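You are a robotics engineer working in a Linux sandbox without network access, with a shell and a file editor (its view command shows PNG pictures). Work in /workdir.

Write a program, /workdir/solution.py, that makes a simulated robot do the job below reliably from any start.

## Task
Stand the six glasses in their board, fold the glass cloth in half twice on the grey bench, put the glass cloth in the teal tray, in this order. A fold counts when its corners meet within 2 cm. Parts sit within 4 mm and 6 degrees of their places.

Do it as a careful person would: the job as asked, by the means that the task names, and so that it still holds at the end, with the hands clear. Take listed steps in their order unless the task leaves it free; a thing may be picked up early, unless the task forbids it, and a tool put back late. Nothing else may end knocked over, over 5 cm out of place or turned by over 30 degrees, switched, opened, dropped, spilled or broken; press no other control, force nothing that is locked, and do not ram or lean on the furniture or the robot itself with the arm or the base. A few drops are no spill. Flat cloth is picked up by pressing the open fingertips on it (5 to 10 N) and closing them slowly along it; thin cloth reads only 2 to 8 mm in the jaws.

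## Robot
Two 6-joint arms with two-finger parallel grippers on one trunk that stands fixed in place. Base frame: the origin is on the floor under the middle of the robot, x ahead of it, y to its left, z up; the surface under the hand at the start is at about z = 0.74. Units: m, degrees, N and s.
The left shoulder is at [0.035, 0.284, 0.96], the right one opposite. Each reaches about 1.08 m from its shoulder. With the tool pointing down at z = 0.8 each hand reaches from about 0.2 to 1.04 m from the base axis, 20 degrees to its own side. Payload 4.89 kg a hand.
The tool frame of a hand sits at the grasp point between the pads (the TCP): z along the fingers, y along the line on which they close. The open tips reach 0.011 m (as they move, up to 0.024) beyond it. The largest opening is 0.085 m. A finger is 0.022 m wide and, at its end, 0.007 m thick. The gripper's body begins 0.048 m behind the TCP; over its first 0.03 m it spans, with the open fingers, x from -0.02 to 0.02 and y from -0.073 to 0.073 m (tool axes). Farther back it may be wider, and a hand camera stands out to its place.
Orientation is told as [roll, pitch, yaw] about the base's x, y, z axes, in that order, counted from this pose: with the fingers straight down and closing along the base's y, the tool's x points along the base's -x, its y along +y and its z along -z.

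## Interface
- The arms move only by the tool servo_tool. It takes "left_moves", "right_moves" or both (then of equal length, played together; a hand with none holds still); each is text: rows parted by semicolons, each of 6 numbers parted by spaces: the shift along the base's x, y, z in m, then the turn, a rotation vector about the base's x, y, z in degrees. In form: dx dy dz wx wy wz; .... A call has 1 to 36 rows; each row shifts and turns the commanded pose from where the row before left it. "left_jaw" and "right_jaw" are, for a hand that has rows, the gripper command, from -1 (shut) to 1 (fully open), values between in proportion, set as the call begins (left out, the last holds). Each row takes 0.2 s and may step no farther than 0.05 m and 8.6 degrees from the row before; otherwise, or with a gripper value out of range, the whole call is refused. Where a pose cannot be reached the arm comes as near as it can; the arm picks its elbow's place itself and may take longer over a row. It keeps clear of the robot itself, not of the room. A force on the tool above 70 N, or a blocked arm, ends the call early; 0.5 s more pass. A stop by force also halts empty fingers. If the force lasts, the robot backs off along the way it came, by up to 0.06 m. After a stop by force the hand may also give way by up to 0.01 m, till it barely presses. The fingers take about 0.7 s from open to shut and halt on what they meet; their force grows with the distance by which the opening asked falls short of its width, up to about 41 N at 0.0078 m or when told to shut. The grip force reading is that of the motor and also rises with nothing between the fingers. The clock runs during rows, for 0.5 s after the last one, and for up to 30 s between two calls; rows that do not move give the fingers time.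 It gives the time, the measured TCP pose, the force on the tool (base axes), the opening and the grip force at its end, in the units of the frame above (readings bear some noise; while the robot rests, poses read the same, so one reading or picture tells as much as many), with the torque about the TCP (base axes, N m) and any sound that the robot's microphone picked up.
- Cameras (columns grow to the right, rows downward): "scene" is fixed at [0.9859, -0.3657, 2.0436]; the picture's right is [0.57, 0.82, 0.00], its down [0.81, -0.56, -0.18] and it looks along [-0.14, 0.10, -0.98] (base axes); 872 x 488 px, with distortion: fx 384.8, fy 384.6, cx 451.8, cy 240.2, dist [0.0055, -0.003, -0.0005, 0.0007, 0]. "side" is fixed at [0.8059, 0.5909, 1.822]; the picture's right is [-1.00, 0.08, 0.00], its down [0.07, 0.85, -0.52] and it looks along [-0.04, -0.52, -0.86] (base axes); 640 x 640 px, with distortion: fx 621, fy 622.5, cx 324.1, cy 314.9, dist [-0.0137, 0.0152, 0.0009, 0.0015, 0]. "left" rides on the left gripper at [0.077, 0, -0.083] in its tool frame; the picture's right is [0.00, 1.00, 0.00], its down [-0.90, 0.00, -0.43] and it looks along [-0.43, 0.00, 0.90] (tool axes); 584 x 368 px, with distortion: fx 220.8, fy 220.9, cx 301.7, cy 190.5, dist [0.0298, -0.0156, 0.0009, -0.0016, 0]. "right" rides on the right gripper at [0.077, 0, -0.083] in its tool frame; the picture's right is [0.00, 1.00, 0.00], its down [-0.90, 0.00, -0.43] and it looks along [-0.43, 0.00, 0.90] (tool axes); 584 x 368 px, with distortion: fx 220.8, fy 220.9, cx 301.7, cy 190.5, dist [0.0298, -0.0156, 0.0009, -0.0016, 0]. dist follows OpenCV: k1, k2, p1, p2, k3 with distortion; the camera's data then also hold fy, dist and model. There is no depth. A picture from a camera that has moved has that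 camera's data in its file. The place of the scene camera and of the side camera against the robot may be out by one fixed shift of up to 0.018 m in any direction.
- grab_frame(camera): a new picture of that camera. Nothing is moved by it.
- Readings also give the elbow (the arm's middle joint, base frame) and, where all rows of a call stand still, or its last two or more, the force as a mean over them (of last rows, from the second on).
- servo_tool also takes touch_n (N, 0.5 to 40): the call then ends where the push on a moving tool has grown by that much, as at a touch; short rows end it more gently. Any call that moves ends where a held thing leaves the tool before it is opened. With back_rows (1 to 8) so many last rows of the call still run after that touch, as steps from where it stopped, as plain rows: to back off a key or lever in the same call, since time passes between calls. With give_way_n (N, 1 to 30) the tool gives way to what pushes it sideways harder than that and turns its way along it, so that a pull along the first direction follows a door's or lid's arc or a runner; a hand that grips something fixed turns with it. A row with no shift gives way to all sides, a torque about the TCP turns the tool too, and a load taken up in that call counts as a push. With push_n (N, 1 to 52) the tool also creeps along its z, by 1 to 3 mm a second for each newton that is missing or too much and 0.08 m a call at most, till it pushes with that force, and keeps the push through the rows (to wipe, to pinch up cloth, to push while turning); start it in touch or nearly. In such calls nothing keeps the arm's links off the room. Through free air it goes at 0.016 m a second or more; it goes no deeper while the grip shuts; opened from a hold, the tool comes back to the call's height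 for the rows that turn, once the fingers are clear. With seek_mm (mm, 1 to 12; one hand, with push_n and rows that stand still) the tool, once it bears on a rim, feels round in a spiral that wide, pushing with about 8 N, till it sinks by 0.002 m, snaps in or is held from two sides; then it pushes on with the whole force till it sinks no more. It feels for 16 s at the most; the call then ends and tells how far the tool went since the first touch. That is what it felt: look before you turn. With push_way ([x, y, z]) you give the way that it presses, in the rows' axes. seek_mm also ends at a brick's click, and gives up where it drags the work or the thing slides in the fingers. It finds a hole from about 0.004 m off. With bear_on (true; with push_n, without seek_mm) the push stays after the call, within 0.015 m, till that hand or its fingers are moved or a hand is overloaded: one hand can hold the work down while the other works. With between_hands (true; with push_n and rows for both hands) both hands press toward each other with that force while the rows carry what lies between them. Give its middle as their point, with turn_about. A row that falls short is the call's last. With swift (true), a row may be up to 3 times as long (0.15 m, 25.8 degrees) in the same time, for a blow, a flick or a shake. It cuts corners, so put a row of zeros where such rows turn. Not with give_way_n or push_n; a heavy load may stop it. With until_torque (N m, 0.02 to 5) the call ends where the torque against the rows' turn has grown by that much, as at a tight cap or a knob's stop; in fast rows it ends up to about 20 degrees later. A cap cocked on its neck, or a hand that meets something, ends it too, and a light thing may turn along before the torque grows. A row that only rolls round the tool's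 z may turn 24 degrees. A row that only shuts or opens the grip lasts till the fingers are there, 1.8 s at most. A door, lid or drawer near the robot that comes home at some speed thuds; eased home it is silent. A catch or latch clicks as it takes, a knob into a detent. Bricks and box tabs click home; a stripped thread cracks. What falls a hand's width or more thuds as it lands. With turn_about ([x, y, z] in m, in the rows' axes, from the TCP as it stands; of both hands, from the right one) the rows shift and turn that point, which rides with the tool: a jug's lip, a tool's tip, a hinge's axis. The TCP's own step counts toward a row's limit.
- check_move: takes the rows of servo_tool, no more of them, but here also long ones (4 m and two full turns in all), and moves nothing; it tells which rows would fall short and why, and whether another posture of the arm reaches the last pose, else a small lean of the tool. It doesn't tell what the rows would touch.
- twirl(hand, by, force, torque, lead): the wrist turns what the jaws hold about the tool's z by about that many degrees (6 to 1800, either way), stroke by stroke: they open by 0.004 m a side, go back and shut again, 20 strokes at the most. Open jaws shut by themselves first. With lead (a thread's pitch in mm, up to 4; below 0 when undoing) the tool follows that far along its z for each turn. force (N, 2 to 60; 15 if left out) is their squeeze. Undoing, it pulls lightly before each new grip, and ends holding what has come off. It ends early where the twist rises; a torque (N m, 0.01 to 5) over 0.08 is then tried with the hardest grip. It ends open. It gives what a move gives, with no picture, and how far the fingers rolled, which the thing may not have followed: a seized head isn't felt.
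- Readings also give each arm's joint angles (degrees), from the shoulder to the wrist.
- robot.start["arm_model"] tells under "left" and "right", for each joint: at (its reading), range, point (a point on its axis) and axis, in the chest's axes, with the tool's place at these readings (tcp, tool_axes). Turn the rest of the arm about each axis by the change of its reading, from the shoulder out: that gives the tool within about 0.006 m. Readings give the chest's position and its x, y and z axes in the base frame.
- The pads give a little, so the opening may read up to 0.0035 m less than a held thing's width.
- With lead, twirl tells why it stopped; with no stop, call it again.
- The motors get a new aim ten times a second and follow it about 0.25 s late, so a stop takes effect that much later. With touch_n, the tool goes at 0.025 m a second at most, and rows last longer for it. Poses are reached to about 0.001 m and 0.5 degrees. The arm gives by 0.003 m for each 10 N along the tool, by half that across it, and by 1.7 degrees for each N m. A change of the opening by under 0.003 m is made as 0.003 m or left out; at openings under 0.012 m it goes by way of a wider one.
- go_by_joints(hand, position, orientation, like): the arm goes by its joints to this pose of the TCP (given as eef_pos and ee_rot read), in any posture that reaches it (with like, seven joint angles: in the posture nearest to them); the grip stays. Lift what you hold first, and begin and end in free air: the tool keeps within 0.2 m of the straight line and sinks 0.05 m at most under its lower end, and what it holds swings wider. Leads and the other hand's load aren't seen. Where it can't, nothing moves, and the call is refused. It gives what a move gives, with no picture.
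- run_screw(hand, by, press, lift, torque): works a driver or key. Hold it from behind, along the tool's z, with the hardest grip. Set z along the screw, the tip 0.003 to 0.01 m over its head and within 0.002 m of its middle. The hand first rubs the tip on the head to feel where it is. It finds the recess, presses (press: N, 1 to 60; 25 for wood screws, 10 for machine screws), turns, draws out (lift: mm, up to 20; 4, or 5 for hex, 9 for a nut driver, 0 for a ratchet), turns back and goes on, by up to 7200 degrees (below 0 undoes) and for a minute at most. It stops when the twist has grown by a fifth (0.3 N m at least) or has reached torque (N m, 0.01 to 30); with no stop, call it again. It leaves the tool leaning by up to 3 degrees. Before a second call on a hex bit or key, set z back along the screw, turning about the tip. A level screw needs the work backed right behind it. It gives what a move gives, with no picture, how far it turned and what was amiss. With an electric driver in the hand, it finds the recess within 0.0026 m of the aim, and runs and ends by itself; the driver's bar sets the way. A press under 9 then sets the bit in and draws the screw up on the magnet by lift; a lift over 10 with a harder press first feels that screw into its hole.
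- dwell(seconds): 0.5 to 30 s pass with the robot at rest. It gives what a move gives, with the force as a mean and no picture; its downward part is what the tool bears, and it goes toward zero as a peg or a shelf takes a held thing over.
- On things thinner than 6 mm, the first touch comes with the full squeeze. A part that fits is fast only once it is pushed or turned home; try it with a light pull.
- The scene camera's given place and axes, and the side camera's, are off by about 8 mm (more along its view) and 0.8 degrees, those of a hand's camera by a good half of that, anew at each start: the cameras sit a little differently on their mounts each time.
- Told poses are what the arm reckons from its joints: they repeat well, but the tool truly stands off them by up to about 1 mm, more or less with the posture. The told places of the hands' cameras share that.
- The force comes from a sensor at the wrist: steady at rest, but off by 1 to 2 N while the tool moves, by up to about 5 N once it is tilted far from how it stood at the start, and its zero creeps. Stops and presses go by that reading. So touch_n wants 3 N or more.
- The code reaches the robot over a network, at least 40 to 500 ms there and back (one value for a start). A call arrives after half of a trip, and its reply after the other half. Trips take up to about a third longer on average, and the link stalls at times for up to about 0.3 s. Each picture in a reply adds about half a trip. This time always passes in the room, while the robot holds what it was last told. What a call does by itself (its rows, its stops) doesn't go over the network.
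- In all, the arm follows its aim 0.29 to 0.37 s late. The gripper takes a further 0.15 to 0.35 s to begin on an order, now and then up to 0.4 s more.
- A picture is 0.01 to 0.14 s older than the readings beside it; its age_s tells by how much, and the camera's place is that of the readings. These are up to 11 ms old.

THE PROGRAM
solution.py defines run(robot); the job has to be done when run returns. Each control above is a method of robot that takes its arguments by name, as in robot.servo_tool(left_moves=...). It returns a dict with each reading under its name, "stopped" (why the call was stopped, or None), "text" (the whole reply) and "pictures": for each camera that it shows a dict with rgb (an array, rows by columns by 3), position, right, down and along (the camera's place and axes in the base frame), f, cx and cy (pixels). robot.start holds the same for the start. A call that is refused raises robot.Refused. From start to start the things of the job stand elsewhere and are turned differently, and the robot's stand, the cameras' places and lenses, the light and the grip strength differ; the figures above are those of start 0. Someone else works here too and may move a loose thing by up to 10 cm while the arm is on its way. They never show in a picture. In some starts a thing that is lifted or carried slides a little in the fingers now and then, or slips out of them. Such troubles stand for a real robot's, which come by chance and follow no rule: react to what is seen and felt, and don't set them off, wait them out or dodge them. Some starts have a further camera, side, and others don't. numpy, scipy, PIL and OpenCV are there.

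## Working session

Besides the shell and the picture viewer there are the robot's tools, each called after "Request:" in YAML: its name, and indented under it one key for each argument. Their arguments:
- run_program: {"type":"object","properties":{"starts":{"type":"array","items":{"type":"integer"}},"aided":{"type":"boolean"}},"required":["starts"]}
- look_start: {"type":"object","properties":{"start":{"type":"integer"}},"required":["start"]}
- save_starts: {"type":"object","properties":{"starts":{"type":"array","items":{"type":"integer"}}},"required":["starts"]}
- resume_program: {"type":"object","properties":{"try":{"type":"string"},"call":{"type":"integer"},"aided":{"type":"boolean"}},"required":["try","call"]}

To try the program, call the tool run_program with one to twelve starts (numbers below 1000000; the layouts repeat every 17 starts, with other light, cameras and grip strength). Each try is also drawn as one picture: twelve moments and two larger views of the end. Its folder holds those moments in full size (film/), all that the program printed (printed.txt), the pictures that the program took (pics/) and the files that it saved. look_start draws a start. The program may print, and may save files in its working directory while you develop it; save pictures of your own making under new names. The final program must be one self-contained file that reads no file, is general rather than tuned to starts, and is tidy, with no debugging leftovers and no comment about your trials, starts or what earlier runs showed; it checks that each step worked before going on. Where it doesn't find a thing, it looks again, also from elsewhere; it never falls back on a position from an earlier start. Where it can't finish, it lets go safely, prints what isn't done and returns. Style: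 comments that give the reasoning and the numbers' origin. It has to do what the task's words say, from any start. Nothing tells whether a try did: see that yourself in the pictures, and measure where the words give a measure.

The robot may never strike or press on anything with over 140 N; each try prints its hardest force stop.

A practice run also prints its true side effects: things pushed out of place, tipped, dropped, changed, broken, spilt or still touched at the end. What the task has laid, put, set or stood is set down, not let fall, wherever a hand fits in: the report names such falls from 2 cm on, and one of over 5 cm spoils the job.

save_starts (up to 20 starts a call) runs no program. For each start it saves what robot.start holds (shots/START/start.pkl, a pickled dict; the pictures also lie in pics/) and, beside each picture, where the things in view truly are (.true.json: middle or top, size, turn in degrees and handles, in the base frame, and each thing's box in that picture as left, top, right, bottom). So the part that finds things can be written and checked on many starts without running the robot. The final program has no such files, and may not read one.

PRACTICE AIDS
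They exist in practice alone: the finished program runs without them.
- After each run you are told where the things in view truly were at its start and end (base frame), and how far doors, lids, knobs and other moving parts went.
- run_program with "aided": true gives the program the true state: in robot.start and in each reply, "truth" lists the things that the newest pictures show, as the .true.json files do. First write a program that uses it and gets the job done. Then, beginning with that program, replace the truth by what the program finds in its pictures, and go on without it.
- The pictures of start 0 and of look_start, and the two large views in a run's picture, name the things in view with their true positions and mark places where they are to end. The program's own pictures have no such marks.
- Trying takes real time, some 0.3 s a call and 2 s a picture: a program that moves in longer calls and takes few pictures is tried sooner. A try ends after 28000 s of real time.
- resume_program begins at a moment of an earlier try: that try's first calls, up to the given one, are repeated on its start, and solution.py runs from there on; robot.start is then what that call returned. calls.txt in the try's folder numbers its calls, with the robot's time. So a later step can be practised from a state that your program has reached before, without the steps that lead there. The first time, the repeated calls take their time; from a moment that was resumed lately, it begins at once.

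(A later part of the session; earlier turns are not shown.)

```bash
cd /workdir; cat src/50_sheet.py; cat dev/cdev.py dev/x.py dev/aid.py dev/lib.py dev/b.sh dev/cl.sh dev/mt.py
```

```text
# ---------------------------------------------------------------- the cloth's shape

def red_line(view, p, offset, reach):
    """How far to the side of a hand's fingertips at a pose the red line lies that is within reach of an offset."""
    along = heading(p[5])
    offsets = offset + np.arange(-reach, reach, 0.0005)
    points = ((p[:3] + axes(p)[:, 2] * tip_reach(0.0))[:2] + offsets[:, None, None] * across(along)
              + np.linspace(-0.022, 0.006, 15)[:, None] * along)
    pixels = view.project(at(points, TOP + 0.002))
    valid = view.sample(view.clear, pixels) > 0.99
    red = np.sum(valid * view.sample(view.red, pixels), axis=1) / np.maximum(valid.sum(1), 3)
    return offsets[np.argmax(ndimage.gaussian_filter1d(red, 2.0))]


class Sheet:
    """The cloth as it lies, seen from above. `along` is its long way, `deep` its short way."""

    def __init__(self, bench, views, around, height=0.003):
        self.views, self.z = views, TOP + height
        self.grid = grid = Grid(np.asarray(around) - 0.36, np.asarray(around) + 0.36, 0.0015)
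        likeness, seen = bench.cloth_map(views, grid, self.z)
        self.mask = largest_patch(ndimage.binary_opening(ndimage.gaussian_filter(likeness, 1.0) > 0.5))
        self.area = self.mask.sum() * grid.cell ** 2
        if self.area < 0.004:
            raise Mishap("the cloth is not where it was expected")
        self.inside = grid.depth(self.mask)
        self.whole = seen[(self.inside < 0) & (self.inside > -0.006)].mean() > 0.95
        contours = cv2.findContours(self.mask.astype(np.uint8), cv2.RETR_EXTERNAL, cv2.CHAIN_APPROX_NONE)[0]
        self.outline = max(contours, key=len)[:, 0, ::-1] * grid.cell + grid.low
        middle, size, turn = cv2.minAreaRect((self.outline * 1000).astype(np.float32))
        self.middle, self.length = np.array(middle) / 1000, max(size) / 1000
        self.deep = heading(wrap(turn + 90 * (size[0] > size[1]), 180.0))       # away from the robot
        self.along = across(self.deep)

    def reach(self, starts, way):
        """How far it is from points to the outline in a direction; 0 for points that are off the cloth."""
        steps = np.arange(0.0, 0.5, 0.0005)
        depths = self.grid.read(self.inside, np.asarray(starts)[..., None, :] + steps[:, None] * way, -1.0)
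        return steps[np.argmax(depths < 0, axis=-1)]

    def sides(self, way, marks, middle=None):
        """Where the outline lies before and behind the middle in a direction, at marks across that direction."""
        starts = (self.middle if middle is None else middle) + np.asarray(marks)[:, None] * across(way)
        return -self.reach(starts, -way), self.reach(starts, way)

    def farthest(self, way):
        return self.outline[np.argmax(self.outline @ way)]

    def near(self, point, radius):
        return self.grid.xy[self.mask & (np.linalg.norm(self.grid.xy - point, axis=2) < radius)]

    def angle_at(self, tip, radius):
        return 360.0 * len(self.near(tip, radius)) * self.grid.cell ** 2 / (math.pi * radius ** 2)

    def hold_at(self, tip, margin=0.02):
        """The place nearest to a tip that has the margin of cloth all round, and the way from the tip to it."""
        inward = unit(self.near(tip, 0.06).mean(0) - tip)
        spots = tip + np.arange(0.026, 0.052, 0.001)[:, None] * inward
        return spots[np.argmax(np.minimum(self.grid.read(self.inside, spots), margin))], inward

    def corners(self):
        """Tips of the outline with how far each is from a right angle (degrees), the best first."""
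        def angles(count):
            before, after = (np.roll(self.outline, k, axis=0) - self.outline for k in (count, -count))
            inward = self.grid.read(self.inside, self.outline + (before + after) / 3) > 0
            cosine = np.sum(before * after, 1) / np.maximum(np.linalg.norm(before, axis=1) * np.linalg.norm(after, axis=1), 1e-9)
            return np.where(inward, np.degrees(np.arccos(np.clip(cosine, -1, 1))), 180.0)

        # Judged by arms of 2.5 and 5 cm; blur rounds the short ones.
        sharpness = (angles(15) + angles(30)) / 2
        found = []
        while sharpness.min() < 170 and len(found) < 8:
            tip = self.outline[np.argmin(sharpness)]
            k = np.argmin(sharpness)
            found.append(((abs(angles(15)[k] - 95) + abs(angles(30)[k] - 90)) / 2, tip))
            sharpness[np.linalg.norm(self.outline - tip, axis=1) < 0.05] = 180.0
        return sorted(found, key=lambda f: f[0])

    def long_edge(self):
        """Two square corners with a straight edge of the cloth's length between them, or None."""
        square = [tip for miss, tip in self.corners() if miss < 20]
        for a, b in sorted(itertools.combinations(square, 2), key=lambda pair: pair[0][0] + pair[1][0]):
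            off_outline = np.abs(self.grid.read(self.inside, np.linspace(a, b, 30))).max()
            if abs(norm(a - b) - LONG) < 0.03 and off_outline < 0.025 and abs(unit(a - b)[1]) > 0.5:
                return a, b
        return None

    def top_flap(self):
        """The long edge of the upper flap of a cloth that lies folded on its diagonal, or None.

        The flaps are two right triangles, which overlap in the middle. Their red lines run 22 degrees apart,
        and the lines seen in the overlap are those of the upper one.
        """
        ends = [self.farthest(np.array([0.0, side])) for side in (1.0, -1.0)]
        along, middle = unit(ends[0] - ends[1]), (ends[0] + ends[1]) / 2
        trailing = across(along)
        edges = []
        for side, far_end in zip((1.0, -1.0), ends[::-1]):
            half = self.outline[side * (self.outline - middle) @ along > 0.02]
            edges.append((half[np.argmax(half @ (trailing + 0.3 * side * along))], far_end))
        notch = (edges[0][0] + edges[1][0]) / 2 - 0.085 * trailing
        overlap = self.grid.fill(np.array([notch, middle + 0.16 * along + 0.03 * trailing, middle - 0.16 * along + 0.03 * trailing]))
        red = self.grid.mosaic(self.views, lambda v: v.red, self.z)[0]
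        slope = ndimage.gaussian_filter(red, 1.3, order=(1, 0)) + 1j * ndimage.gaussian_filter(red, 1.3, order=(0, 1))
        # Four times the angle makes both sets of lines of a flap point the same way.
        lines = np.sum((slope ** 4 / (np.abs(slope) ** 2 + 1e-12))[overlap & (self.inside > 0.01)])
        agreement = [math.cos(np.angle(lines) - 4 * math.radians(bearing(tip - end))) for tip, end in edges]
        tip, end = edges[int(np.argmax(agreement))]
        print("  flaps", np.round(edges, 3).tolist(), np.round(agreement, 2), "%.3f" % norm(tip - end), self.angle_at(tip, 0.05))  # DEV
        return (tip, end) if LONG - 0.07 < norm(tip - end) < LONG + 0.03 else None

    def middle_line(self):
        """If the cloth lies open: a point of its long middle line 3 cm inside each end. Else None.

        They are measured from the near edge, which trailed and so lies clean; the far one may be turned over.
        """
        marks = np.linspace(-0.19, 0.19, 20)
        near, far = self.sides(self.deep, marks)
        slope, offset = np.polyfit(marks, near, 1)
        deep = unit(self.deep - slope * self.along)
        line = self.middle + offset * self.deep + SHORT / 2 * deep
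        right, left = self.sides(across(deep), np.linspace(-0.03, 0.13, 9), line)
        crooked = np.abs(near - offset - slope * marks).max()
        print("  flat? crooked %.3f depth %.3f..%.3f width" % (crooked, (far - near).min(), (far - near).max()), (left - right).round(3))  # DEV
        if crooked > 0.011 or (far - near).min() < 0.22 or np.abs(left - right - LONG).max() > 0.016:
            return None
        spots = [line + (ends[1:3].mean() - 0.03 * side) * across(deep) for ends, side in ((left, 1), (right, -1))]
        return [spot + (SHORT / 2 + self.sides(deep, np.linspace(-0.012, 0.012, 7), spot)[0].mean()) * deep for spot in spots]

    def oversize(self, length, width):
        """How much longer and wider than a rectangle the cloth is at the most, or None if it is not about that."""
        near, far = self.sides(self.deep, np.linspace(-0.5, 0.5, 15) * (length - 0.04))
        right, left = self.sides(self.along, np.linspace(-0.5, 0.5, 9) * (width - 0.04))
        over = [left - right - length, far - near - width]
        if abs(np.median(over[0])) > 0.035 or abs(np.median(over[1])) > 0.035:
            return None
        print("  oversize", (1000 * over[0]).round(), (1000 * over[1]).round())  # DEV
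        return over[0].max(), over[1].max()

    def centre(self):
        """The middle of a strip, from its ends and sides."""
        return (self.middle + np.mean(self.sides(self.along, np.linspace(-0.03, 0.03, 9))) * self.along
                + np.mean(self.sides(self.deep, np.linspace(-0.05, 0.05, 9))) * self.deep)

def spread_of(C): return 1000*max(norm(C[i]-C[j]) for i in range(4) for j in range(i))
def _dev(self,tag,cam='scene',line=None,centre=None):
    r=self.arms.robot
    if tag not in ('found','partly','line','centre'): r.grab_frame(camera=cam)
    c=r.T['glass cloth']; C=np.array(c['own_corners']); extra={k:v for k,v in c.items() if k not in('name','centre','corners','own_corners','lies_open','top_z','box')}
    if spread_of(C)<80:
        D=np.round((C-C.mean(0))*1000).astype(int); txt='x%s y%s z%s 3D %.0f 2D %.0f at %s'%(D[:,0],D[:,1],D[:,2],spread_of(C),spread_of(C[:,:2]),C.mean(0).round(3))
    elif norm(C[0]-C[3])<0.05 or norm(C[0]-C[1])<0.05:
        k=[(0,3),(1,2)] if norm(C[0]-C[3])<0.05 else [(0,1),(3,2)]
        txt='gaps '+' '.join(str(np.round(1000*(C[a]-C[b])*np.sign(C[a,2]-C[b,2]+1e-9)).astype(int))+'@'+str(C[a,:2]) for a,b in k)
    else: txt=str(C.tolist())
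    if line is not None:
        near=C[np.argsort(C[:,0])[:2],:2]; near=near[np.argsort(-near[:,1])]; a=unit(near[0]-near[1]); d=-across(a)
        txt='err across/along '+' '.join(str(np.round(1000*np.array([(p-n)@d-SHORT/2,abs((p-n)@a)-0.03]),1)) for p,n in zip(line,near))
    if centre is not None:
        k=np.argsort(C[:,1]); a=unit(C[k[2:],:2].mean(0)-C[k[:2],:2].mean(0)); txt='err along %.1f across %.1f'%(1000*(centre-C[:,:2].mean(0))@a,1000*(centre-C[:,:2].mean(0))@-across(a)-73.5)
    print('[%d t=%.0f real=%.0f] %s'%(r.n,r.t,time.time()-r.t0,tag),txt,'open',c['lies_open'],'top',c['top_z'],extra or '')
Cloth.dev=_dev
def setup(robot):
    """survey, or the state of the run that is resumed"""
    robot=Spy(robot); A=Arms(robot); E=Eyes(A); B=Bench(A,E)
    if robot.t<1: B.survey(); print(B.edge,B.left,robot.t); return robot,A,E,B,False
    robot.grab_frame(camera='scene'); t=robot.T['linen tray']['top']
    s=min(STATE.values(),key=lambda s:norm(np.array(s['tray'][:2])-t[:2]))
    E.mount={h:np.array(m) for h,m in s['mount'].items()}; E.grey={h:np.array(m,np.float32) for h,m in s['grey'].items()}
    B.board,B.tray,B.edge,B.left=np.array(s['board']),np.array(s['tray']),s['edge'],s['left']
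    return robot,A,E,B,True
def _true(self,cam='scene'):
    r=self.arms.robot; r.grab_frame(camera=cam); return np.array(r.T['glass cloth']['own_corners'])
def _before(self,poses): self._c0=np.array(self.arms.robot.T['glass cloth']['own_corners'])
def _after(self,poses,opening,on_line):
    A=self.arms; txt=''
    if on_line: c=_true(self)
    for h,p in poses.items():
        txt+=' %s %.1f mm %.1f N'%(h,1000*A.width(h),A.force(h)[2])
        if on_line:
            n=across(heading(p[5])); o=(c[:,:2]-A.measured(h)[:2])@n; m=(c-self._c0)[:,:2]@n
            k=np.argsort(np.linalg.norm(c[:,:2]-p[:2],axis=1))[:2] if len(self.holding)+len(poses)==2 else np.arange(4)
            k=sorted(k,key=lambda i:(o[i]>0,c[i,2]))
            txt+=' true %s moved %s'%(np.round(1000*o[k]).astype(int),np.round(1000*m[k]).astype(int))
    print('  pinch w%.0f'%(1000*opening)+txt)
def _close(self):
    r=self.arms.robot; C=np.array(r.T['glass cloth']['own_corners']); self.eyes.look_at('right',C.mean(0),0.17,None); print('  close',r.n)
Cloth.dev_before,Cloth.dev_after,Cloth.dev_close=_before,_after,_close
_find=Cloth.find
def _bounded(self):
    r=self.arms.robot; self.t0=getattr(self,'t0',r.t); s=_find(self)
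    if r.t-self.t0>BOUND: raise Trouble('out of dev time')
    return s
Cloth.find=_bounded
BOUND=400
def strip_test(robot,A,E,B):
    import random; rng=random.Random(time.time()); C=Cloth(A,E,B); A.park(['left'])
    V=[(0.035,8),(0.045,8),(0.058,8),(0.045,5.5),(0.045,10),(0.035,10)]; rng.shuffle(V)
    for off,(w,f) in zip((0.15,0.09,0.03,-0.03,-0.09,-0.15),V):
        c=_true(C); k=np.argsort(c[:,1]); a=unit(c[k[2:],:2].mean(0)-c[k[:2],:2].mean(0)); d=-across(a)
        p=C.pinch_pose('right',c[:,:2].mean(0)+0.0735*d+off*a,bearing(d),w); A.travel({'right':raised(p,0.04)},{'right':w},clear=TOP+0.05)
        PRESS['push_n']=f; C._c0=c; C.press({'right':p},w); C.dev_after({'right':p},w,True); print('   f',f,'off',off)
        A.grip({'right':w+0.004},wait=3,**PRESS); A.go({'right':raised(p,0.04)},speed=0.1); A.resync()
def run(robot):
    robot,A,E,B,resumed=setup(robot)
    try:
        if resumed: strip_test(robot,A,E,B)
        else:
            Glasses(A,E,B).stand_all(); print('GLASSES',robot.n)
            C=Cloth(A,E,B); C.fold_and_put_away()
    except (Trouble,Mishap) as e: print('TROUBLE',e)
    print('done',robot.n,robot.t)

import time, json, pickle
np.set_printoptions(precision=4,suppress=True,linewidth=200)
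class Spy:
    """dev only: passes calls on, keeps the truth, logs"""
    def __init__(s,r):
        s.r=r; s.start=r.start; s.Refused=r.Refused; s.T={}; s.last=[]; s.note(r.start); s.t0=time.time(); s.n=0; s.t=r.start.get('t') or 0
    def note(s,o):
        if o.get('truth'):
            s.last=o['truth']
            for t in o['truth']: s.T[t['name']]=t
    def __getattr__(s,n):
        f=getattr(s.r,n)
        def g(**k):
            o=f(**k); s.note(o); s.n+=1; s.t=o.get('t') or s.t
            if o.get('stopped') and 'as much as was asked' not in o['stopped']: print('   [%d t=%.1f]'%(s.n,s.t),'STOP',o['stopped'][:90])
            snd=[l[:140] for l in o.get('text','').split('\n') if 'sound' in l or 'heard' in l or 'short' in l or 'could not' in l]
            if snd: print('   [%d]'%s.n,snd)
            return o
        return g
    def things(s,name): return [t for t in s.last if t['name']==name]
_look=Eyes.look
def _logged(self,hand):
    v=_look(self,hand); r=self.arms.robot
    with open('looks.jsonl','a') as f: f.write(json.dumps(dict(n=r.n,t=r.t,hand=hand,tool=v.tool.tolist(),opening=v.opening,mount=list(self.mount[hand]),grey=self.grey[hand].tolist(),truth=r.last))+'\n')
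    return v
Eyes.look=_logged
import glob,json,pickle,os,sys
_src=''.join(open(f).read() for f in sorted(glob.glob('/workdir/src/[0-8]*.py')))
open('/tmp/allsrc.py','w').write(_src); exec(compile(_src,'/tmp/allsrc.py','exec'))
np.set_printoptions(precision=4,suppress=True,linewidth=160)
def loadpic(f):
    p=json.load(open(f[:-4]+'.json')); p['rgb']=cv2.imread(f)[...,::-1].copy(); return p
def looks(run,mount=True,only=None):
    """views of a run, as the program saw them"""
    d=glob.glob('/workdir/runs/'+run)[0]; out=[]
    F={h:[f for f in sorted(glob.glob(d+'/pics/*_%s.png'%h),key=lambda x:int(os.path.basename(x).split('_')[0])) if '/000_' not in f] for h in HANDS}
    J=[json.loads(l) for l in open(d+'/looks.jsonl')]
    for h in HANDS:
        mine=[j for j in J if j['hand']==h]
        for j,f in zip(mine,F[h][len(F[h])-len(mine):]): j['file']=f
    for j in J:
        if only is not None and j['n'] not in only: continue
        f=j['file']
        v=View(j['hand'],loadpic(f),np.array(j['tool']),j['opening'])
        if mount: v.set_mount(np.array(j['mount']))
        v.develop(np.array(j['grey'],np.float32)); v.j=j; v.file=f; v.n=j['n']; out.append(v)
    return out
def truth(s):
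    T={}; G=[]
    for c in ('scene','side','left','right'):
        for t in json.load(open(f'/workdir/shots/{s%17}/pics/000_{c}.true.json'))['things']:
            if t['name']=='tasting glass':
                if t['centre'] not in G: G.append(t['centre'])
            else: T[t['name']]=t
    T['glasses']=np.array(G); return T
def save(f,img): cv2.imwrite('/workdir/pics/'+f,np.clip(img,0,255).astype(np.uint8)[...,::-1] if img.ndim==3 else np.clip(img,0,255).astype(np.uint8))
def tile(ims,cols):
    ims=[np.dstack([i]*3) if i.ndim==2 else i for i in ims]
    H=max(i.shape[0] for i in ims); W=max(i.shape[1] for i in ims); rows=(len(ims)+cols-1)//cols
    M=np.zeros((rows*H,cols*W,3),np.float32)
    for k,i in enumerate(ims): M[k//cols*H:k//cols*H+i.shape[0],k%cols*W:k%cols*W+i.shape[1]]=i
    return M
#!/bin/bash
cd /workdir; bash dev/build.sh dev/quiet.py dev/aid.py dev/state.py dev/cdev.py ${1:-dev/x.py}
#!/bin/bash
# compact cloth log
for d in "$@"; do echo "== $d"; f=$(ls -d /workdir/runs/$d | head -1)/log.txt; (grep -q GLASSES $f && sed -n '/GLASSES/,$p' $f || cat $f) | grep -vE "${X:-GLASSES|done|TROUBLE}" | awk '/span/{l=$0;next} {if(l){print l;l=""} print}' | python3 -c "
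import sys,re
for l in sys.stdin:
    l=re.sub(r' real=\d+','',l.rstrip()); l=re.sub(r'(?<![\d.])(-?[01]\.\d+)(?![\d.]* ?(N|mm|cm2|come))',lambda m:'%d'%round(1000*float(m.group(1))),l) if not re.search('pull|err|moved|flaps',l) else l
    l=re.sub(r'(\d\.\d)\d{4,}',r'\1',l); l=re.sub(r'\s+',' ',l).replace(', ',',').replace('[ ','[')
    print(l[:${W:-150}])"; done
#!/usr/bin/env python3
"""montage: mt.py run name... (scene pics are cropped to the bench)"""
import sys,glob,cv2,numpy as np
run=sys.argv[1]; ims=[]
for n in sys.argv[2:]:
    r=run
    if ':' in n: r,n=n.split(':')
    f=sorted(glob.glob('/workdir/runs/%s*/pics/%s*.png'%(r,n)))[0]; im=cv2.imread(f)
    if 'scene' in f: im=im[40:440,150:785]
    im=cv2.resize(im,(500,315),interpolation=cv2.INTER_AREA); cv2.putText(im,f.split('/')[-3][:11]+' '+f.split('/')[-1][:-4],(4,14),0,0.45,(0,255,255),1); ims.append(im)
while len(ims)%3: ims.append(ims[0]*0)
cv2.imwrite('/workdir/pics/m.png',np.vstack([np.hstack(ims[i:i+3]) for i in range(0,len(ims),3)]))
```

```bash
cd /workdir; cat src/40_glasses.py
```

```text
# ---------------------------------------------------------------- the glasses

GRASP_OPENING = 0.066       # 10 mm to spare on each side of a rim
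RELEASE_OPENING = 0.052     # frees a glass and still fits between its neighbours in the board
FALLEN_OPENING = 0.06
SEAT = TOP + BOARD[2] - HOLE_DEPTH
# A glass travels round the other glasses instead of over them, so that a slip is a short fall. This
# height still passes over the board if the glass has slid down to the ends of the pads.
CARRY = TOP + 0.046
PITCHES = (0, -8, -16, 16, 24, 32, 40, 46, 50)      # upright if it can be; far holes need the fingers swung outward
LYING = 90 - math.degrees(math.atan2(RIM_RADIUS - FOOT_RADIUS, GLASS_HEIGHT))     # the lean of a fallen glass


def hand_points(opening):
    """The hand as points in the tool's axes: the fingers, the body and the camera."""
    boxes = finger_boxes(opening) + [((-0.02, 0.02), (-0.073, 0.073), (-0.078, -0.048)),
                                     ((-0.04, 0.04), (-0.06, 0.06), (-0.13, -0.078)),
                                     ((0.052, 0.102), (-0.025, 0.025), (-0.11, -0.063))]
    points = []
    for box in boxes:
        step = 0.006 if box[2][1] > 0 else 0.014
        points += itertools.product(*[np.linspace(a, b, math.ceil((b - a) / step) + 1) for a, b in box])
    return np.array(points)


def clearance(p, points, obstacles):
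    """Least distance between the hand at a pose and things the size of a glass (x, y, height)."""
    obstacles = np.reshape(obstacles, (-1, 3))
    obstacles = obstacles[np.linalg.norm(obstacles[:, :2] - p[:2], axis=1) < 0.2]
    world = p[:3] + points @ axes(p).T
    aside = np.linalg.norm(world[:, None, :2] - obstacles[:, :2], axis=2) - RIM_RADIUS
    return float(np.maximum(aside, world[:, None, 2] - obstacles[:, 2]).min(initial=1.0))


def holding(xy, foot, yaw, pitch):
    """The pose that holds an upright glass: its rim 4 mm behind the TCP leaves 26 mm of pad below the rim.

    The hand may be pitched about the line on which the jaws close; above zero the camera is uppermost.
    It then holds the rim nearer the tips, which keeps the fingers' links above the neighbouring glasses.
    """
    rim = (0.0, 0.0, -0.004 + 0.012 * abs(math.sin(math.radians(pitch))))
    return placed(at(xy, foot + GLASS_HEIGHT), rim, yaw, -pitch * heading(yaw))


class Glasses:
    """Stands the glasses in the board with the left hand, on whose side they are."""

    hand = "left"

    def __init__(self, arms, eyes, bench):
        self.arms, self.eyes, self.bench = arms, eyes, bench
        self.linkage = arms.linkage[self.hand]
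        self.loose, self.strays, self.filled, self.heap = [], [], set(), None
        self.misses, self.drawn = [], 0.0

    def stand_all(self):
        """Works on while all goes as planned; after any surprise, and at the end, it looks at everything anew."""
        for round_ in range(16):
            self.take_stock(round_)
            if len(self.filled) == 6:
                return
            if self.draw_board_near():
                continue
            plan = self.plan()
            if plan is None and self.strays:
                self.right_glass(self.strays[round_ % len(self.strays)])
            while plan is not None and self.stand_one(*plan):
                plan = self.plan()
        raise Trouble("only %d of the six glasses stand in the board" % len(self.filled))

    def take_stock(self, round_):
        """Finds the board, the glasses in it, those on the bench, and those that are neither (strays)."""
        bench, grid = self.bench, self.bench.grid
        for aside in np.roll((0.28, 0.18, 0.38), -round_):
            views = bench.overview([self.hand], aside)
            if bench.find_board(views):
                break
        else:
            raise Trouble("the board was not found")
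        covered = self.read_board(self.eyes.look_at(self.hand, at(bench.board, SEAT + 0.03), 0.25))
        self.heap = largest_patch(bench.cloth_map(views, grid, TOP + 0.015)[0] > 0.5)
        on_board = grid.depth(grid.fill(rectangle(bench.board, BOARD)))
        self.loose, self.strays = [], []
        for view in views:
            self.hide_seated(view)
        found = [(*fit_rim(views, spot, span=0.024), spot) for spot in bench.glass_spots(views)]
        for xy, share, spot in sorted(found, key=lambda f: -f[1]):
            print("  spot", xy, "%.2f" % share, end="")  # DEV
            known = [holes_of(bench.board)[k] for k in self.filled] + self.loose + self.strays
            if len(known) < 6 and share > 0.2 and all(norm(xy - other) > 0.04 for other in known):
                standing = share > 0.55 and grid.read(on_board, xy) < -FOOT_RADIUS and not self.doubted(xy)
                (self.loose if standing else self.strays).append(xy if standing else spot)
        if len(self.filled) + len(self.loose) < 6 and covered is not None:
            self.strays.append(covered)
        print("\n  stock", self.filled, len(self.loose), self.strays)  # DEV

    def read_board(self, view):
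        """Tells from above which holes are filled; gives a place where something else covers the wood, or None."""
        bench, grid = self.bench, self.bench.grid
        bench.board = fit_board([view], bench.board)[0]
        on_board = grid.depth(grid.fill(rectangle(bench.board, BOARD))) > 0.006
        wood = np.percentile(grid.mosaic([view], wooden, TOP + BOARD[2])[0][on_board], 90)
        self.filled = set()
        for k, hole in enumerate(holes_of(bench.board)):
            # A glass's thick foot takes all the tint out of the wood under it; a sheen takes half at the most.
            foot = np.percentile(view.sample(view.yellow, view.project(at(hole + circle(0.006), SEAT + 0.012))), 30)
            xy, share = fit_rim([view], hole, SEAT)
            print("  hole %d %.2f %.2f %.1f" % (k, foot / wood, share, 1000 * norm(xy - hole)), end="")  # DEV
            if share > max(0.3, 1.1 * foot / wood) and norm(xy - hole) < 0.006:
                self.filled.add(k)
        self.hide_seated(view)
        place, share = fit_board([view], bench.board, (4, 3))
        if share > 0.6:
            bench.board = place
        tint, seen = grid.mosaic([view], wooden, TOP + BOARD[2])
        covered = ndimage.gaussian_filter(1.0 * (tint < 0.4 * wood) * on_board * seen, 2.0)
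        print("  covered %.2f share %.2f" % (covered.max(), share))  # DEV
        return grid.peak(covered) if covered.max() > 0.4 else None

    def hide_seated(self, view):
        for k in self.filled:
            view.hide(glass_vertices(at(holes_of(self.bench.board)[k], SEAT + GLASS_HEIGHT / 2)), 2)

    def doubted(self, xy, times=2):
        """True where close looks have failed so many times to find what was expected."""
        return sum(norm(xy - place) < 0.03 for place in self.misses) >= times

    def empty_holes(self):
        """The numbers of the empty holes in the order to fill them.

        The far and the middle ones come first, as the hand is least free there. But a hole may only be
        left till later if the hand still fits between the glasses that will then stand round it.
        """
        holes = holes_of(self.bench.board)
        waiting = sorted(set(range(6)) - self.filled,
                         key=lambda k: norm(holes[k] - self.linkage.base[:2]) - 0.3 * norm(holes[k] - self.bench.board[:2]))

        def can_wait(k):
            others = [at(holes[j], SEAT + GLASS_HEIGHT) for j in self.filled | set(waiting) if j != k]
            return any(self.yaws(holes[k], SEAT, pitch, others, RELEASE_OPENING) for pitch in PITCHES)

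        order = []
        while waiting:
            order.insert(0, next(filter(can_wait, waiting), waiting[0]))
            waiting.remove(order[0])
        return order

    def obstacles(self, but=None):
        """The glasses, and the cloth as discs of their size, each as x, y and height."""
        holes, grid = holes_of(self.bench.board), self.bench.grid
        cloth = grid.xy[::4, ::4][grid.depth(self.heap)[::4, ::4] > RIM_RADIUS]
        return np.vstack([at(cloth, TOP + 0.05)] + [at(holes[k], SEAT + GLASS_HEIGHT) for k in self.filled]
                         + [at(xy, TOP + GLASS_HEIGHT) for xy in self.loose + self.strays if xy is not but])

    def yaws(self, xy, foot, pitch, obstacles, opening):
        """The yaws at which the hand reaches a glass here and clears its neighbours, with the clearance."""
        points, found = hand_points(opening), []
        for yaw in np.arange(-200.0, 185.0, 5.0):
            p = holding(xy, foot, yaw, pitch)
            if self.linkage.reaches(p) and self.linkage.reaches(raised(p, 0.06)):
                found.append((yaw, clearance(p, points, obstacles)))
        return [(yaw, room) for yaw, room in found if room > 0.002]

    def route(self, start, goal, obstacles):
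        """A smooth way for a carried glass: clear of the others, over the bench, little of it over the board."""
        grid = self.bench.grid
        pulls = np.array([r * heading(a) for r in (0.05, 0.13, 0.25) for a in range(0, 360, 24)])
        t = np.linspace(0.0, 1.0, 41)[:, None]
        ways = ((1 - t) ** 3 * start + 3 * t * (1 - t) ** 2 * (start + pulls)[:, None, None]
                + 3 * t ** 2 * (1 - t) * (goal + pulls)[None, :, None] + t ** 3 * goal).reshape(-1, len(t), 2)
        apart = np.linalg.norm(grid.xy[:, :, None] - obstacles[:, :2], axis=3).min(2, initial=1.0)
        # Two rims touch at 0.046 m; the fingertips pass above them.
        cost = (1 + 60 * np.clip(0.085 - apart, 0, 1) + 4 * grid.fill(rectangle(self.bench.board, BOARD))
                + 150 * np.clip(0.05 - grid.depth(self.bench.top()), 0, 1))
        lengths = np.linalg.norm(np.diff(ways, axis=1), axis=2)
        total = np.sum(lengths * grid.read(cost, ways[:, 1:], 99.0), axis=1)
        ends = min(0.054, grid.read(apart, start) - 0.003)
        total[grid.read(apart, ways).min(1) < ends] = np.inf
        return ways[np.argmin(total)] if np.isfinite(total.min()) else None

    def plan(self):
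        """The next glass, its hole, the hand's pitch, and the poses that carry it there; or None."""
        holes = holes_of(self.bench.board)
        for k in self.empty_holes():
            for glass in sorted(self.loose, key=lambda xy: norm(xy - holes[k])):
                obstacles = self.obstacles(but=glass)
                way = self.route(glass, holes[k], obstacles)
                if way is None:
                    continue
                along = np.r_[0.0, np.cumsum(np.linalg.norm(np.diff(way, axis=0), axis=1))]
                for pitch in PITCHES:
                    puts = self.yaws(holes[k], SEAT, pitch, obstacles, RELEASE_OPENING)
                    takes = self.yaws(glass, TOP, pitch, obstacles, GRASP_OPENING) if puts else []
                    # Little turning is good, but a millimetre of room is worth 15 degrees of it.
                    pairs = sorted((abs(put - take) + 0.3 * abs(take - self.arms.aim[self.hand][5])
                                    - 15000 * (min(room, 0.01) + min(more_room, 0.012)), take, put)
                                   for put, room in puts for take, more_room in takes)
                    for _, take, put in pairs[:30]:
                        poses = [holding(xy, CARRY, take + (put - take) * s, pitch)
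                                 for xy, s in zip(way, along / along[-1])]
                        if all(self.linkage.reaches(p, 0.006) for p in poses):
                            return glass, k, pitch, np.array(poses)
        return None

    def stand_one(self, glass, k, pitch, way):
        """Takes one glass to its hole; False after any surprise."""
        arms, hand = self.arms, self.hand
        print("plan", glass, k, pitch, way[0, 5], way[-1, 5])  # DEV
        xy = self.aim_at(glass, way[0, 5], pitch)
        if xy is None:
            self.misses.append(glass)
            return False
        if not self.take(holding(xy, TOP, way[0, 5], pitch)):
            return False
        way[:, :2] += np.linspace(1.0, 0.0, len(way))[:, None] * (xy - glass)
        if arms.go({hand: way}, speed=0.14, ramp=2, wait=1) or not self.holds():
            self.put_down()
            return False
        if not self.insert(k, way[-1, 5], pitch):
            if self.holds():
                arms.go({hand: way[::-1]}, speed=0.14, ramp=2)
            self.put_down()
            return False
        self.loose = [other for other in self.loose if other is not glass]
        self.filled.add(k)
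        return True

    def aim_at(self, glass, yaw, pitch):
        """Comes down over a glass, looking, till two looks agree on where it stands; None if it is not there."""
        xy = glass
        self.arms.travel({self.hand: raised(holding(xy, TOP, yaw, pitch), 0.06)}, {self.hand: GRASP_OPENING})
        for look in range(4):
            seen, share = fit_rim([self.eyes.look(self.hand)], xy, span=0.008)
            print("  rim", 1000 * (seen - xy), "%.2f" % share)  # DEV
            if share < 0.35 or norm(seen - glass) > 0.01:
                break
            if look and norm(seen - xy) < 0.0015:
                return seen
            xy = seen
            # The fingertips stay a centimetre above the rim.
            self.arms.go({self.hand: raised(holding(xy, TOP, yaw, pitch), 0.034)}, speed=0.1, wait=1)
        return None

    def take(self, grasp, opening=GRASP_OPENING):
        """Lowers the open fingers round a glass and grips it."""
        if not self.arms.go({self.hand: grasp}, ramp=0, touch_n=5):
            self.arms.grip({self.hand: 0.032}, wait=3)      # 8 mm short of the width gives the full grip
            if self.holds():
                return True
        self.leave(opening)
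        return False

    def holds(self):
        return 0.036 < self.arms.width(self.hand) < 0.049

    def put_down(self):
        """Lowers what the hand still holds till it touches, and leaves it."""
        if self.holds():
            self.arms.go({self.hand: raised(self.arms.aim[self.hand], -0.12)}, ramp=0, touch_n=4)
        self.leave(RELEASE_OPENING + 0.006 if self.holds() else None)

    def leave(self, opening):
        if opening:
            self.arms.grip({self.hand: opening}, wait=2)
        self.arms.go({self.hand: raised(self.arms.aim[self.hand], 0.06)}, speed=0.12, wait=1)
        self.arms.resync([self.hand])

    def insert(self, k, yaw, pitch):
        """Looks at the board once more and lowers the glass till it touches; lets go if that is the hole's floor."""
        arms, hand = self.arms, self.hand
        view, known = self.eyes.look(hand), holes_of(self.bench.board)[k]
        self.hide_seated(view)
        view.hide(glass_vertices(at(known, CARRY + GLASS_HEIGHT / 2)), 2)
        place, share = fit_board([view], self.bench.board, (12, 6, 3))
        hole = holes_of(place)[k]
        print("  board", 1000 * (hole - known), "%.2f" % share)  # DEV
        if share < 0.5:
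            # The board may have been moved. If two looks from above have since found it here, it is only hidden.
            self.misses.append(known)
            if not self.doubted(known, 3):
                return False
            hole = known
        elif norm(hole - known) < 0.002:
            hole = (hole + known) / 2       # only part of the board is in view, so both looks count
        seated = holding(hole, SEAT, yaw, pitch)
        arms.go({hand: raised(seated, CARRY - SEAT)}, speed=0.05)
        touched = arms.go({hand: raised(seated, -0.006)}, ramp=0, touch_n=4)
        print("  seat %.1f" % (1000 * (arms.aim[hand][2] - seated[2])), bool(touched))  # DEV
        # A glass that stops high has met the board's top or has slid in the fingers: it is taken anew.
        if not self.holds() or arms.aim[hand][2] > seated[2] + HOLE_DEPTH / 2:
            arms.go({hand: raised(seated, CARRY - SEAT)}, speed=0.05)
            return False
        self.leave(RELEASE_OPENING)
        return True

    def find_fallen(self, spot):
        """The middle of a stray glass and the way its mouth leans, from three views; None if none is there."""
        target = at(spot, TOP + 0.03)
        views = [self.eyes.look_at(self.hand, target, 0.2, None, slant) for slant in ((0, 0), (8, 22), (8, -22))]
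        for view in views:
            self.hide_seated(view)
        # The height of its middle and its lean: upright or lying, on the bench or the board, or askew in a hole.
        ways = [(0.03, 0.0), (0.02, LYING)]
        if norm(spot - self.bench.board[:2]) < 0.15:
            ways += [(0.05, 0.0), (0.04, LYING), (0.038, 45.0)]
        seeds = []
        for height, tilt in ways:
            for angle in range(0, 360 if tilt else 1, 15):
                middle, lean = at(spot, TOP + height), tilt * heading(angle)
                score, shift = best_shift(views, glass_vertices(middle, lean), glassy, 0.044)
                seeds.append((score, np.r_[middle + shift, lean]))
        fits = [fit_outline(views, lambda p: glass_vertices(p[:3], p[3:]), seed, (0.01, 0.01, 0.002, 6.0, 6.0),
                            glassy, 0.03, (6, 4, 3)) for _, seed in sorted(seeds, key=lambda s: -s[0])[:8]]
        numbers, share = max(fits, key=lambda f: f[1])
        print("  fallen", numbers, norm(numbers[3:]), [round(f[1], 2) for f in fits])  # DEV
        return (numbers[:3], numbers[3:]) if share > 0.35 else None

    def right_glass(self, spot):
        """Takes a stray glass across its axis, turns it upright in the air and sets it on a free place."""
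        arms, hand = self.arms, self.hand
        found = self.find_fallen(spot)
        self.misses = [place for place in self.misses if norm(place - spot) > 0.05]
        obstacles = self.obstacles(but=spot)
        chosen = found and self.grasp_across(*found, obstacles)
        if not chosen:
            return
        grasp, pitch, last_pitch = chosen
        last = self.free_place(grasp, last_pitch, obstacles)
        print("  grasp", grasp, pitch, last_pitch, last)  # DEV
        if last is None:
            return
        # The pitch changes evenly in the hand's own axes, so that the jaws' line ends level.
        first = shifted(grasp, up=last[2] - grasp[2])
        way = np.linspace(first, last, 12)
        for p, s in zip(way, np.linspace(0.0, 1.0, 12)):
            roll = (1 - s) * (grasp[3:5] @ across(heading(grasp[5])))
            p[3:5] = roll * across(heading(p[5])) - (pitch + s * (last_pitch - pitch)) * heading(p[5])
        way = [p if self.linkage.reaches(p) else self.linkage.eased(p[:3], (0, 0, 0), p[5], p[3:5]) for p in way]
        arms.travel({hand: raised(grasp, 0.05)}, {hand: FALLEN_OPENING})
        if self.take(grasp, FALLEN_OPENING):
            arms.go({hand: [p for p in way if p is not None]}, speed=0.12, ramp=2)
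            self.put_down()

    def grasp_across(self, middle, lean, obstacles):
        """The best pose across a stray glass, its pitch, and the pitch that then stands it up; or None."""
        grid, tilt, points = self.bench.grid, norm(lean), hand_points(FALLEN_OPENING)
        grip = middle + swing(-lean).apply([0.0, 0.0, 0.014])
        on_board = grid.depth(grid.fill(rectangle(self.bench.board, BOARD)))
        options = []
        # With the camera on the side of the mouth (sense 1) more pitch raises the mouth; else less does.
        # The hand may also roll a little round the glass, for reach or for room.
        for sense, pitch, roll, askew in itertools.product((1, -1), (-32, -24, -12, 0, 12, 24, 36, 50),
                                                           (0, -8, 8, -16, 16), (0, -12, 12)):
            yaw = nearest_turn(bearing(-sense * lean) + askew, bearing(self.linkage.outward(grip)))
            grasp = placed(grip, (0, 0, 0.014), yaw, roll * across(heading(yaw)) - pitch * heading(yaw))
            if not (self.linkage.reaches(grasp) and self.linkage.reaches(raised(grasp, 0.08), 0.0)):
                continue
            world = grasp[:3] + points @ axes(grasp).T
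            floor = TOP + BOARD[2] * (grid.read(on_board, world) > -0.004)
            if clearance(grasp, points, obstacles) > 0.002 and np.min(world[:, 2] - floor) > 0.003:
                last_pitch = float(np.clip(pitch + sense * tilt, -28, 50))
                left_over = tilt - abs(last_pitch - pitch)
                # A glass that leans by less than 15 degrees settles on its foot. One that cannot be turned
                # so far from here is only laid where there is room for another go.
                options.append((left_over + 100 * (left_over > 15) + 0.1 * abs(pitch) + 0.2 * (abs(askew) + abs(roll)),
                                grasp, pitch, last_pitch if left_over <= 15 else pitch))
        return min(options, key=lambda o: o[0])[1:] if options else None

    def free_place(self, grasp, pitch, obstacles):
        """A pose with this pitch 0.1 m over a free and handy place of the bench, or None."""
        grid, points = self.bench.grid, hand_points(GRASP_OPENING)
        room = np.minimum.reduce([np.linalg.norm(grid.xy[:, :, None] - obstacles[:, :2], axis=3).min(2, initial=1.0),
                                  grid.depth(self.bench.top()) + 0.01,
                                  0.02 - grid.depth(grid.fill(rectangle(self.bench.board, BOARD)))])
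        handy = np.linalg.norm(grid.xy - self.linkage.base[:2], axis=2) < 0.78
        free = grid.peak(np.minimum(room, 0.13) - 0.15 * np.linalg.norm(grid.xy - grasp[:2], axis=2) + handy)
        poses = [placed(at(free, TOP + 0.1), (0, 0, 0.014), yaw, -pitch * heading(yaw)) for yaw in range(-160, 161, 20)]
        poses = [p for p in poses if self.linkage.reaches(p) and self.linkage.reaches(raised(p, -0.07))]
        return max(poses, default=None,
                   key=lambda p: min(clearance(raised(p, -0.07), points, obstacles), 0.02) - 1e-5 * abs(p[5] - grasp[5]))

    def draw_board_near(self):
        """If a hole is out of reach, draws the board nearer by a hole, as little as will do; True if it did."""
        arms, hand, board = self.arms, self.hand, self.bench.board
        holes = [holes_of(board)[k] for k in self.empty_holes()]
        farthest = max(holes, key=lambda h: norm(h - self.linkage.base[:2]))
        handle = min(holes, key=lambda h: unit(h - board[:2]) @ self.linkage.outward(board))
        way = unit(handle - board[:2])
        for pull in np.arange(0.0, 0.046 - self.drawn, 0.005):
            if self.yaws(farthest + pull * way, SEAT, 50 if self.drawn else 46, [], RELEASE_OPENING):
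                break
        else:
            raise Trouble("the far holes of the board are out of reach")
        if pull == 0:
            return False
        pull += 0.004
        # The shut fingertips (22 mm by 16) go 7 mm into the hole (39 mm), and have 8 mm of play to its wall.
        yaw = nearest_turn(bearing(way) + 90, 0.0, 180.0)
        inside = self.linkage.eased(at(handle, TOP + BOARD[2] + 0.03), (0, 0, tip_reach(0)), yaw)
        arms.travel({hand: inside}, {hand: 0.0})
        if not arms.go({hand: raised(inside, -0.035)}, ramp=0, touch_n=5):
            arms.go({hand: shifted(arms.aim[hand], (pull + 0.008) * way)}, speed=0.03)
            arms.go({hand: shifted(arms.aim[hand], -0.008 * way)}, speed=0.03)
            self.drawn += pull
        self.leave(None)
        return True
```

```bash
cd /workdir; W=170 bash dev/cl.sh 046_start47 046_start18 046_start36 046_start25; ls runs/046_start18/ runs/046_start18/pics | tail -20
```

```text
== 046_start47
[117 t=196] found [[661,115,752],[726,56,742],[669,1,787],[541,-53,743]] open 260 top 799
 flat? crooked 55 depth 0..0.182 width [0. 0. 4 136 202 218 246 236 231]
 corner [703 85] 58
 pinch w35 right 4.4 mm 8.4 N
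[128 t=222] tail [[842,-275,833],[831,-243,932],[638,-162,746],[607,-121,757]] open 250 top 992
 tail [605 -124] 119 length 273
[137 t=241] found [[888,-264,748],[834,-241,758],[640,-163,746],[606,-120,754]] open 290 top 803
 corner [621 -137] -51
 pinch w35 right 2.4 mm 8.1 N
[148 t=274] tail [[618,-104,741],[505,-120,752],[718,-213,758],[857,-244,933]] open 390 top 968
 tail [502 -121] 113 length 369
 pinch w35 left 0.0 mm 8.1 N
 pinch w39 left 0.7 mm 8.3 N
 pinch w43 left 0.3 mm 7.5 N
 pinch w47 left 3.1 mm 7.7 N
 span 0.504 pull 1.8
[189 t=354] taut [[559,81,867],[568,255,1062],[572,-115,860],[560,-288,1048]] open 170 top 1080
 lane y -50 inside 3 room 0 slant 15
[193 t=366] drawn [[505,101,741],[728,217,741],[450,-85,742],[590,-304,750]] open 570 top 770
[198 t=374] found [[504,113,741],[745,213,741],[453,-81,742],[623,-280,746]] open 570 top 766
 flaps [[[0.504,0.114],[0.628,-0.279]],[[0.454,-0.083],[0.748,0.213]]] [0.99 -0.19] 0.412 95.5
 moved? gone 0.0 come 8.7 cm2
 pinch w35 left 3.7 mm 7.5 N right 3.1 mm 8.5 N
 span 0.384 pull 2.4
[212 t=401] taut [[556,182,1060],[562,168,791],[537,-258,834],[547,-234,1077]] open 120 top 1096
 lane y -20 inside 50 room 22 slant 0
[216 t=413] drawn [[731,181,742],[466,163,741],[505,-270,744],[726,-232,755]] open 880 top 774
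[221 t=422] found [[747,178,754],[470,165,741],[505,-269,744],[775,-234,768]] open 950 top 768
 flat? crooked 7 depth 287..0.301 width [430 430 431 430 431 432 436 437 440 ]
[221 t=422] line err across/along [-4.4 2.5] [-3.9 2.1] open 0.95 top 0.768
 moved? gone 0.5 come 1.8 cm2
 left aim 1.5 right aim -3.5 pinch w35 left 2.4 mm 8.5 N true [-128 119] moved [17 -13] right 2.4 mm 7.7 N true [-112 130] moved [12 -17]
 left lines -33.0 32.0
 right lines -35.0 35.5
[233 t=439] hung gaps [15 0 10]@[625 174] [35 12 14]@[676 -245] open 110 top 919
 lane y -20 inside 60 room 31 slant 0
[237 t=450] drawn gaps [0 -1 2]@[495 198] [2 0 5]@[491 -237] open 490 top 763
[242 t=458] found gaps [0 -1 2]@[495 198] [2 0 5]@[491 -237] open 500 top 751
 oversize [1. 2. 5. 4. 7. 7. 8. 8. 10.] [7. 8. 7. 5. 5. 5. 4. 5. 7. 7. 5. 6. 4. 5. 5.]
[243 t=462] centre err along -0.4 across -9.2 open 0.5 top 0.751
 right aim -1.5 pinch w45 right 4.4 mm 7.7 N true [-197 -197 204 203] moved [18 18 -16 -16]
 right lines -35.5 34.0
[253 t=479] hung x[8 0 -11 3] y[1 10 -10 -1] z[-3 1 3 -2] 3D 22 2D 22 at [508 -18 767] open 60 top 990
 lane y 37 inside 50 room 116 slant 0
[257 t=492] drawn x[-1 -2 4 -2] y[-1 3 -1 -1] z[0 4 -3 -2] 3D 10 2D 7 at [480 -22 744] open 240 top 778
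[262 t=502] found x[-1 -1 4 -1] y[-1 3 -2 -1] z[0 4 -3 -2] 3D 10 2D 7 at [482 -22 744] open 250 top 773
 oversize [-3. 4. 7. 7. 8. 10. 12. 12. 12.] [-7. 2. 6. 6. 7. 9. 10. 8. 9. 9. 9. 9. 10. 9. 9.]
 close 264
[268 t=511] round x[-1 -1 4 -1] y[-1 3 -2 -1] z[0 4 -3 -2] 3D 10 2D 7 at [482 -22 744] open 250 top 773
 retaken 3.1 mm
[270 t=514] retaken x[-1 -1 4 -1] y[0 3 -1 -1] z[0 4 -3 -2] 3D 9 2D 6 at [483 -23 744] open 250 top 773
[272 t=521] at rim x[-1 2 0 -2] y[1 1 -4 1] z[0 4 -3 -2] 3D 9 2D 5 at [491 -226 744] open 210 top 822
[274 t=526] laid x[-2 1 3 -3] y[2 1 -3 0] z[0 5 -2 -2] 3D 8 2D 7 at [656 -434 747] open 250 top 777
[279 t=535] found x[-2 1 3 -3] y[2 1 -3 0] z[0 5 -2 -2] 3D 8 2D 7 at [656 -434 747] open 250 top 777
 oversize [4. 8. 9. 11. 11. 14. 14. 14. 17.] [-1. 4. 5. 7. 7. 9. 8. 9. 8. 8. 8. 8. 8. 7. 7.]
 close 281
== 046_start18
[125 t=248] found [[627,-133,755],[708,-169,742],[681,-213,808],[557,-341,741]] open 240 top 808
 flat? crooked 1 depth 21..0.023 width [0. 0. 0. 0. 0. 0. 0. 0. 719]
!mishap the cloth cannot be reached
== 046_start36
[117 t=201] found [[606,121,758],[689,69,742],[659,37,802],[529,-84,741]] open 240 top 802
 flat? crooked 0 depth 21..0.021 width [0. 0. 0. 0. 0. 0. 0. 0. 719]
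!mishap the cloth cannot be reached
[126 t=211] found [[606,121,758],[689,69,742],[659,37,802],[529,-84,741]] open 240 top 802
 flat? crooked 1 depth 20..0.021 width [0. 0. 0. 0. 0. 0. 0. 0. 719]
!mishap the cloth cannot be reached
[135 t=220] found [[606,121,758],[689,69,742],[659,37,802],[529,-84,741]] open 240 top 802
 flat? crooked 1 depth 20..0.021 width [0. 0. 0. 0. 0. 0. 0. 0. 719]
!mishap the cloth cannot be reached
[144 t=231] found [[606,121,758],[689,69,742],[659,37,802],[529,-84,741]] open 240 top 802
 flat? crooked 1 depth 20..0.021 width [0. 0. 0. 0. 0. 0. 0. 0. 719]
!mishap the cloth cannot be reached
[153 t=241] found [[606,121,758],[689,69,742],[659,37,802],[529,-84,741]] open 240 top 802
 flat? crooked 1 depth 20..0.021 width [0. 0. 0. 0. 0. 0. 0. 0. 719]
!mishap the cloth cannot be reached
[162 t=251] found [[606,121,758],[689,69,742],[659,37,802],[529,-84,741]] open 240 top 802
 flat? crooked 1 depth 20..0.021 width [0. 0. 0. 0. 0. 0. 0. 0. 719]
!mishap the cloth cannot be reached
[171 t=261] found [[606,121,758],[689,69,742],[659,37,802],[529,-84,741]] open 240 top 802
 flat? crooked 1 depth 20..0.021 width [0. 0. 0. 0. 0. 0. 0. 0. 719]
!mishap the cloth cannot be reached
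[180 t=271] found [[606,121,758],[689,69,742],[659,37,802],[529,-84,741]] open 240 top 802
 flat? crooked 1 depth 20..0.021 width [0. 0. 0. 0. 0. 0. 0. 0. 719]
!mishap the cloth cannot be reached
== 046_start25
[144 t=286] found [[795,48,744],[844,-31,741],[831,-75,784],[607,-96,741]] open 260 top 800
 flat? crooked 52 depth 0..0.173 width [0. 0. 61 112 147 216 262 266 264]
 corner [636 -99] -7
 moved? gone 0.0 come 5.1 cm2
 pinch w35 right 1.2 mm 7.7 N
 pinch w39 right 1.6 mm 7.7 N
 [158 t=313.2] STOP stopped in row 16 (right hand): the held thing left the tool; the commanded pose is now th
!mishap stopped in row 16 (right hand): the held thing left the tool; the commanded pose is now the measured one
[167 t=326] found [[803,46,746],[844,-31,741],[752,-140,747],[616,-69,745]] open 270 top 800
 flat? crooked 82 depth 0..0.208 width [0. 0. 0. 252 265 271 255 254 157]
 corner [721 -187] -72
 pinch w35 right 2.4 mm 8.6 N
[177 t=350] tail [[697,-76,741],[812,-209,744],[1008,-188,940],[869,-230,741]] open 290 top 966
 tail [698 -75] 96 length 332
[186 t=368] found [[699,-76,741],[811,-209,744],[1017,-141,741],[867,-230,741]] open 380 top 787
 corner [725 -83] -18
 pinch w35 right 2.0 mm 7.8 N
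[197 t=396] tail [[1014,-231,975],[897,-187,741],[686,21,741],[716,-197,748]] open 450 top 975
 tail [686 19] 101 length 392
 pinch w35 left 2.0 mm 8.0 N
 span 0.507 pull 1.8
[218 t=428] taut [[709,-301,1078],[704,-89,884],[710,259,1080],[707,69,862]] open 150 top 1080
 lane y 110 inside 50 room 54 slant 0
[222 t=440] drawn [[850,-169,757],[657,46,741],[850,387,758],[636,200,744]] open 580 top 763
[227 t=448] found [[867,-142,741],[657,57,741],[858,387,754],[633,208,743]] open 600 top 758
 flaps [[[0.634,0.211],[0.862,-0.136]],[[0.66,0.058],[0.861,0.391]]] [0.47 0.76] 0.389 102.3
 moved? gone 0.0 come 32.0 cm2
 pinch w35 left 2.7 mm 6.9 N right 2.7 mm 8.1 N
 span 0.368 pull 2.5
[241 t=475] taut [[716,-245,820],[703,-218,1056],[696,191,1074],[690,183,832]] open 110 top 1085
 lane y 50 inside 50 room 55 slant 0
[245 t=487] drawn [[640,-179,741],[876,-146,746],[876,258,752],[641,257,743]] open 880 top 764
[250 t=495] found [[641,-178,741],[895,-132,766],[913,265,765],[640,257,743]] open 920 top 766
 flat? crooked 6 depth 271..0.296 width [420 424 425 426 428 431 434 437 440 ]
[250 t=495] line err across/along [-3.2 2.3] [-6.4 8.4] open 0.92 top 0.766
 moved? gone 0.0 come 9.5 cm2
 left aim 4.0 right aim -9.0 pinch w35 left 2.4 mm 7.6 N true [-134 124] moved [14 -1] right 2.4 mm 9.3 N true [-84 130] moved [19 -20]
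 left lines -33.0 35.0
 right lines -35.5 34.0
[262 t=514] hung gaps [32 30 14]@[771 -181] [22 2 4]@[779 253] open 140 top 918
 lane y 50 inside 60 room 57 slant 0
[266 t=523] drawn gaps [-8 -36 0]@[644 -176] [-1 -7 6]@[643 258] open 490 top 762
[271 t=532] found gaps [-9 -35 0]@[642 -175] [-2 -7 6]@[643 258] open 500 top 758
 oversize [1. 2. 4. 4. 4. 4. 5. 8. 11.] [5. 4. 5. 5. 5. 5. 4. 2. 2. 2. 4. 5. 5. 5. 7.]
[272 t=535] centre err along -7.8 across -8.8 open 0.5 top 0.758
 moved? gone 0.0 come 5.6 cm2
 right aim -0.5 pinch w45 right 3.6 mm 8.0 N true [-201 -169 200 194] moved [19 16 -20 -19]
 right lines -33.5 35.5
[282 t=552] hung x[-23 10 8 4] y[-18 -1 1 19] z[5 5 -10 1] 3D 47 2D 46 at [688 48 763] open 80 top 1004
 lane y 95 inside 50 room 94 slant 0
[286 t=564] drawn x[8 2 -8 -1] y[-11 2 6 2] z[0 -5 0 5] 3D 23 2D 23 at [630 47 746] open 250 top 791
[291 t=574] found x[8 2 -9 -1] y[-11 2 7 3] z[0 -5 0 5] 3D 25 2D 25 at [638 45 746] open 270 top 764
 oversize [10. 12. 11. 10. 11. 12. 12. 12. 13.] [5. 5. 6. 8. 10. 11. 12. 14. 16. 18. 20. 20. 23. 23. 23.]
 close 293
 moved? gone 0.0 come 7.0 cm2
[297 t=583] round x[8 2 -8 -1] y[-11 2 7 3] z[0 -5 0 5] 3D 24 2D 24 at [638 45 746] open 270 top 770
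 retaken 2.7 mm
[299 t=586] retaken x[4 -3 -11 10] y[-10 3 7 1] z[-1 -4 1 5] 3D 23 2D 23 at [644 44 747] open 250 top 780
[301 t=594] at rim x[-9 2 3 4] y[-5 4 12 -11] z[-4 -4 3 7] 3D 23 2D 23 at [560 -193 744] open 210 top 828
[303 t=598] laid x[-2 -4 -8 13] y[-11 2 9 0] z[-1 -4 2 4] 3D 23 2D 23 at [715 -371 753] open 250 top 788
[308 t=607] found x[-1 -3 -7 13] y[-10 2 9 0] z[-1 -4 1 3] 3D 22 2D 22 at [714 -371 753] open 270 top 777
 oversize [11. 10. 7. 5. 8. 10. 7. 8. 7.] [7. 8. 10. 14. 14. 15. 14. 15. 17. 19. 21. 23. 23. 23. 24.]
 close 310
147_left.json
147_left.png
148_right.json
148_right.png
150_left.json
150_left.png
151_right.json
151_right.png
153_left.json
153_left.png
154_right.json
154_right.png
157_left.json
157_left.png
158_right.json
158_right.png
160_left.json
160_left.png
161_right.json
161_right.png
```

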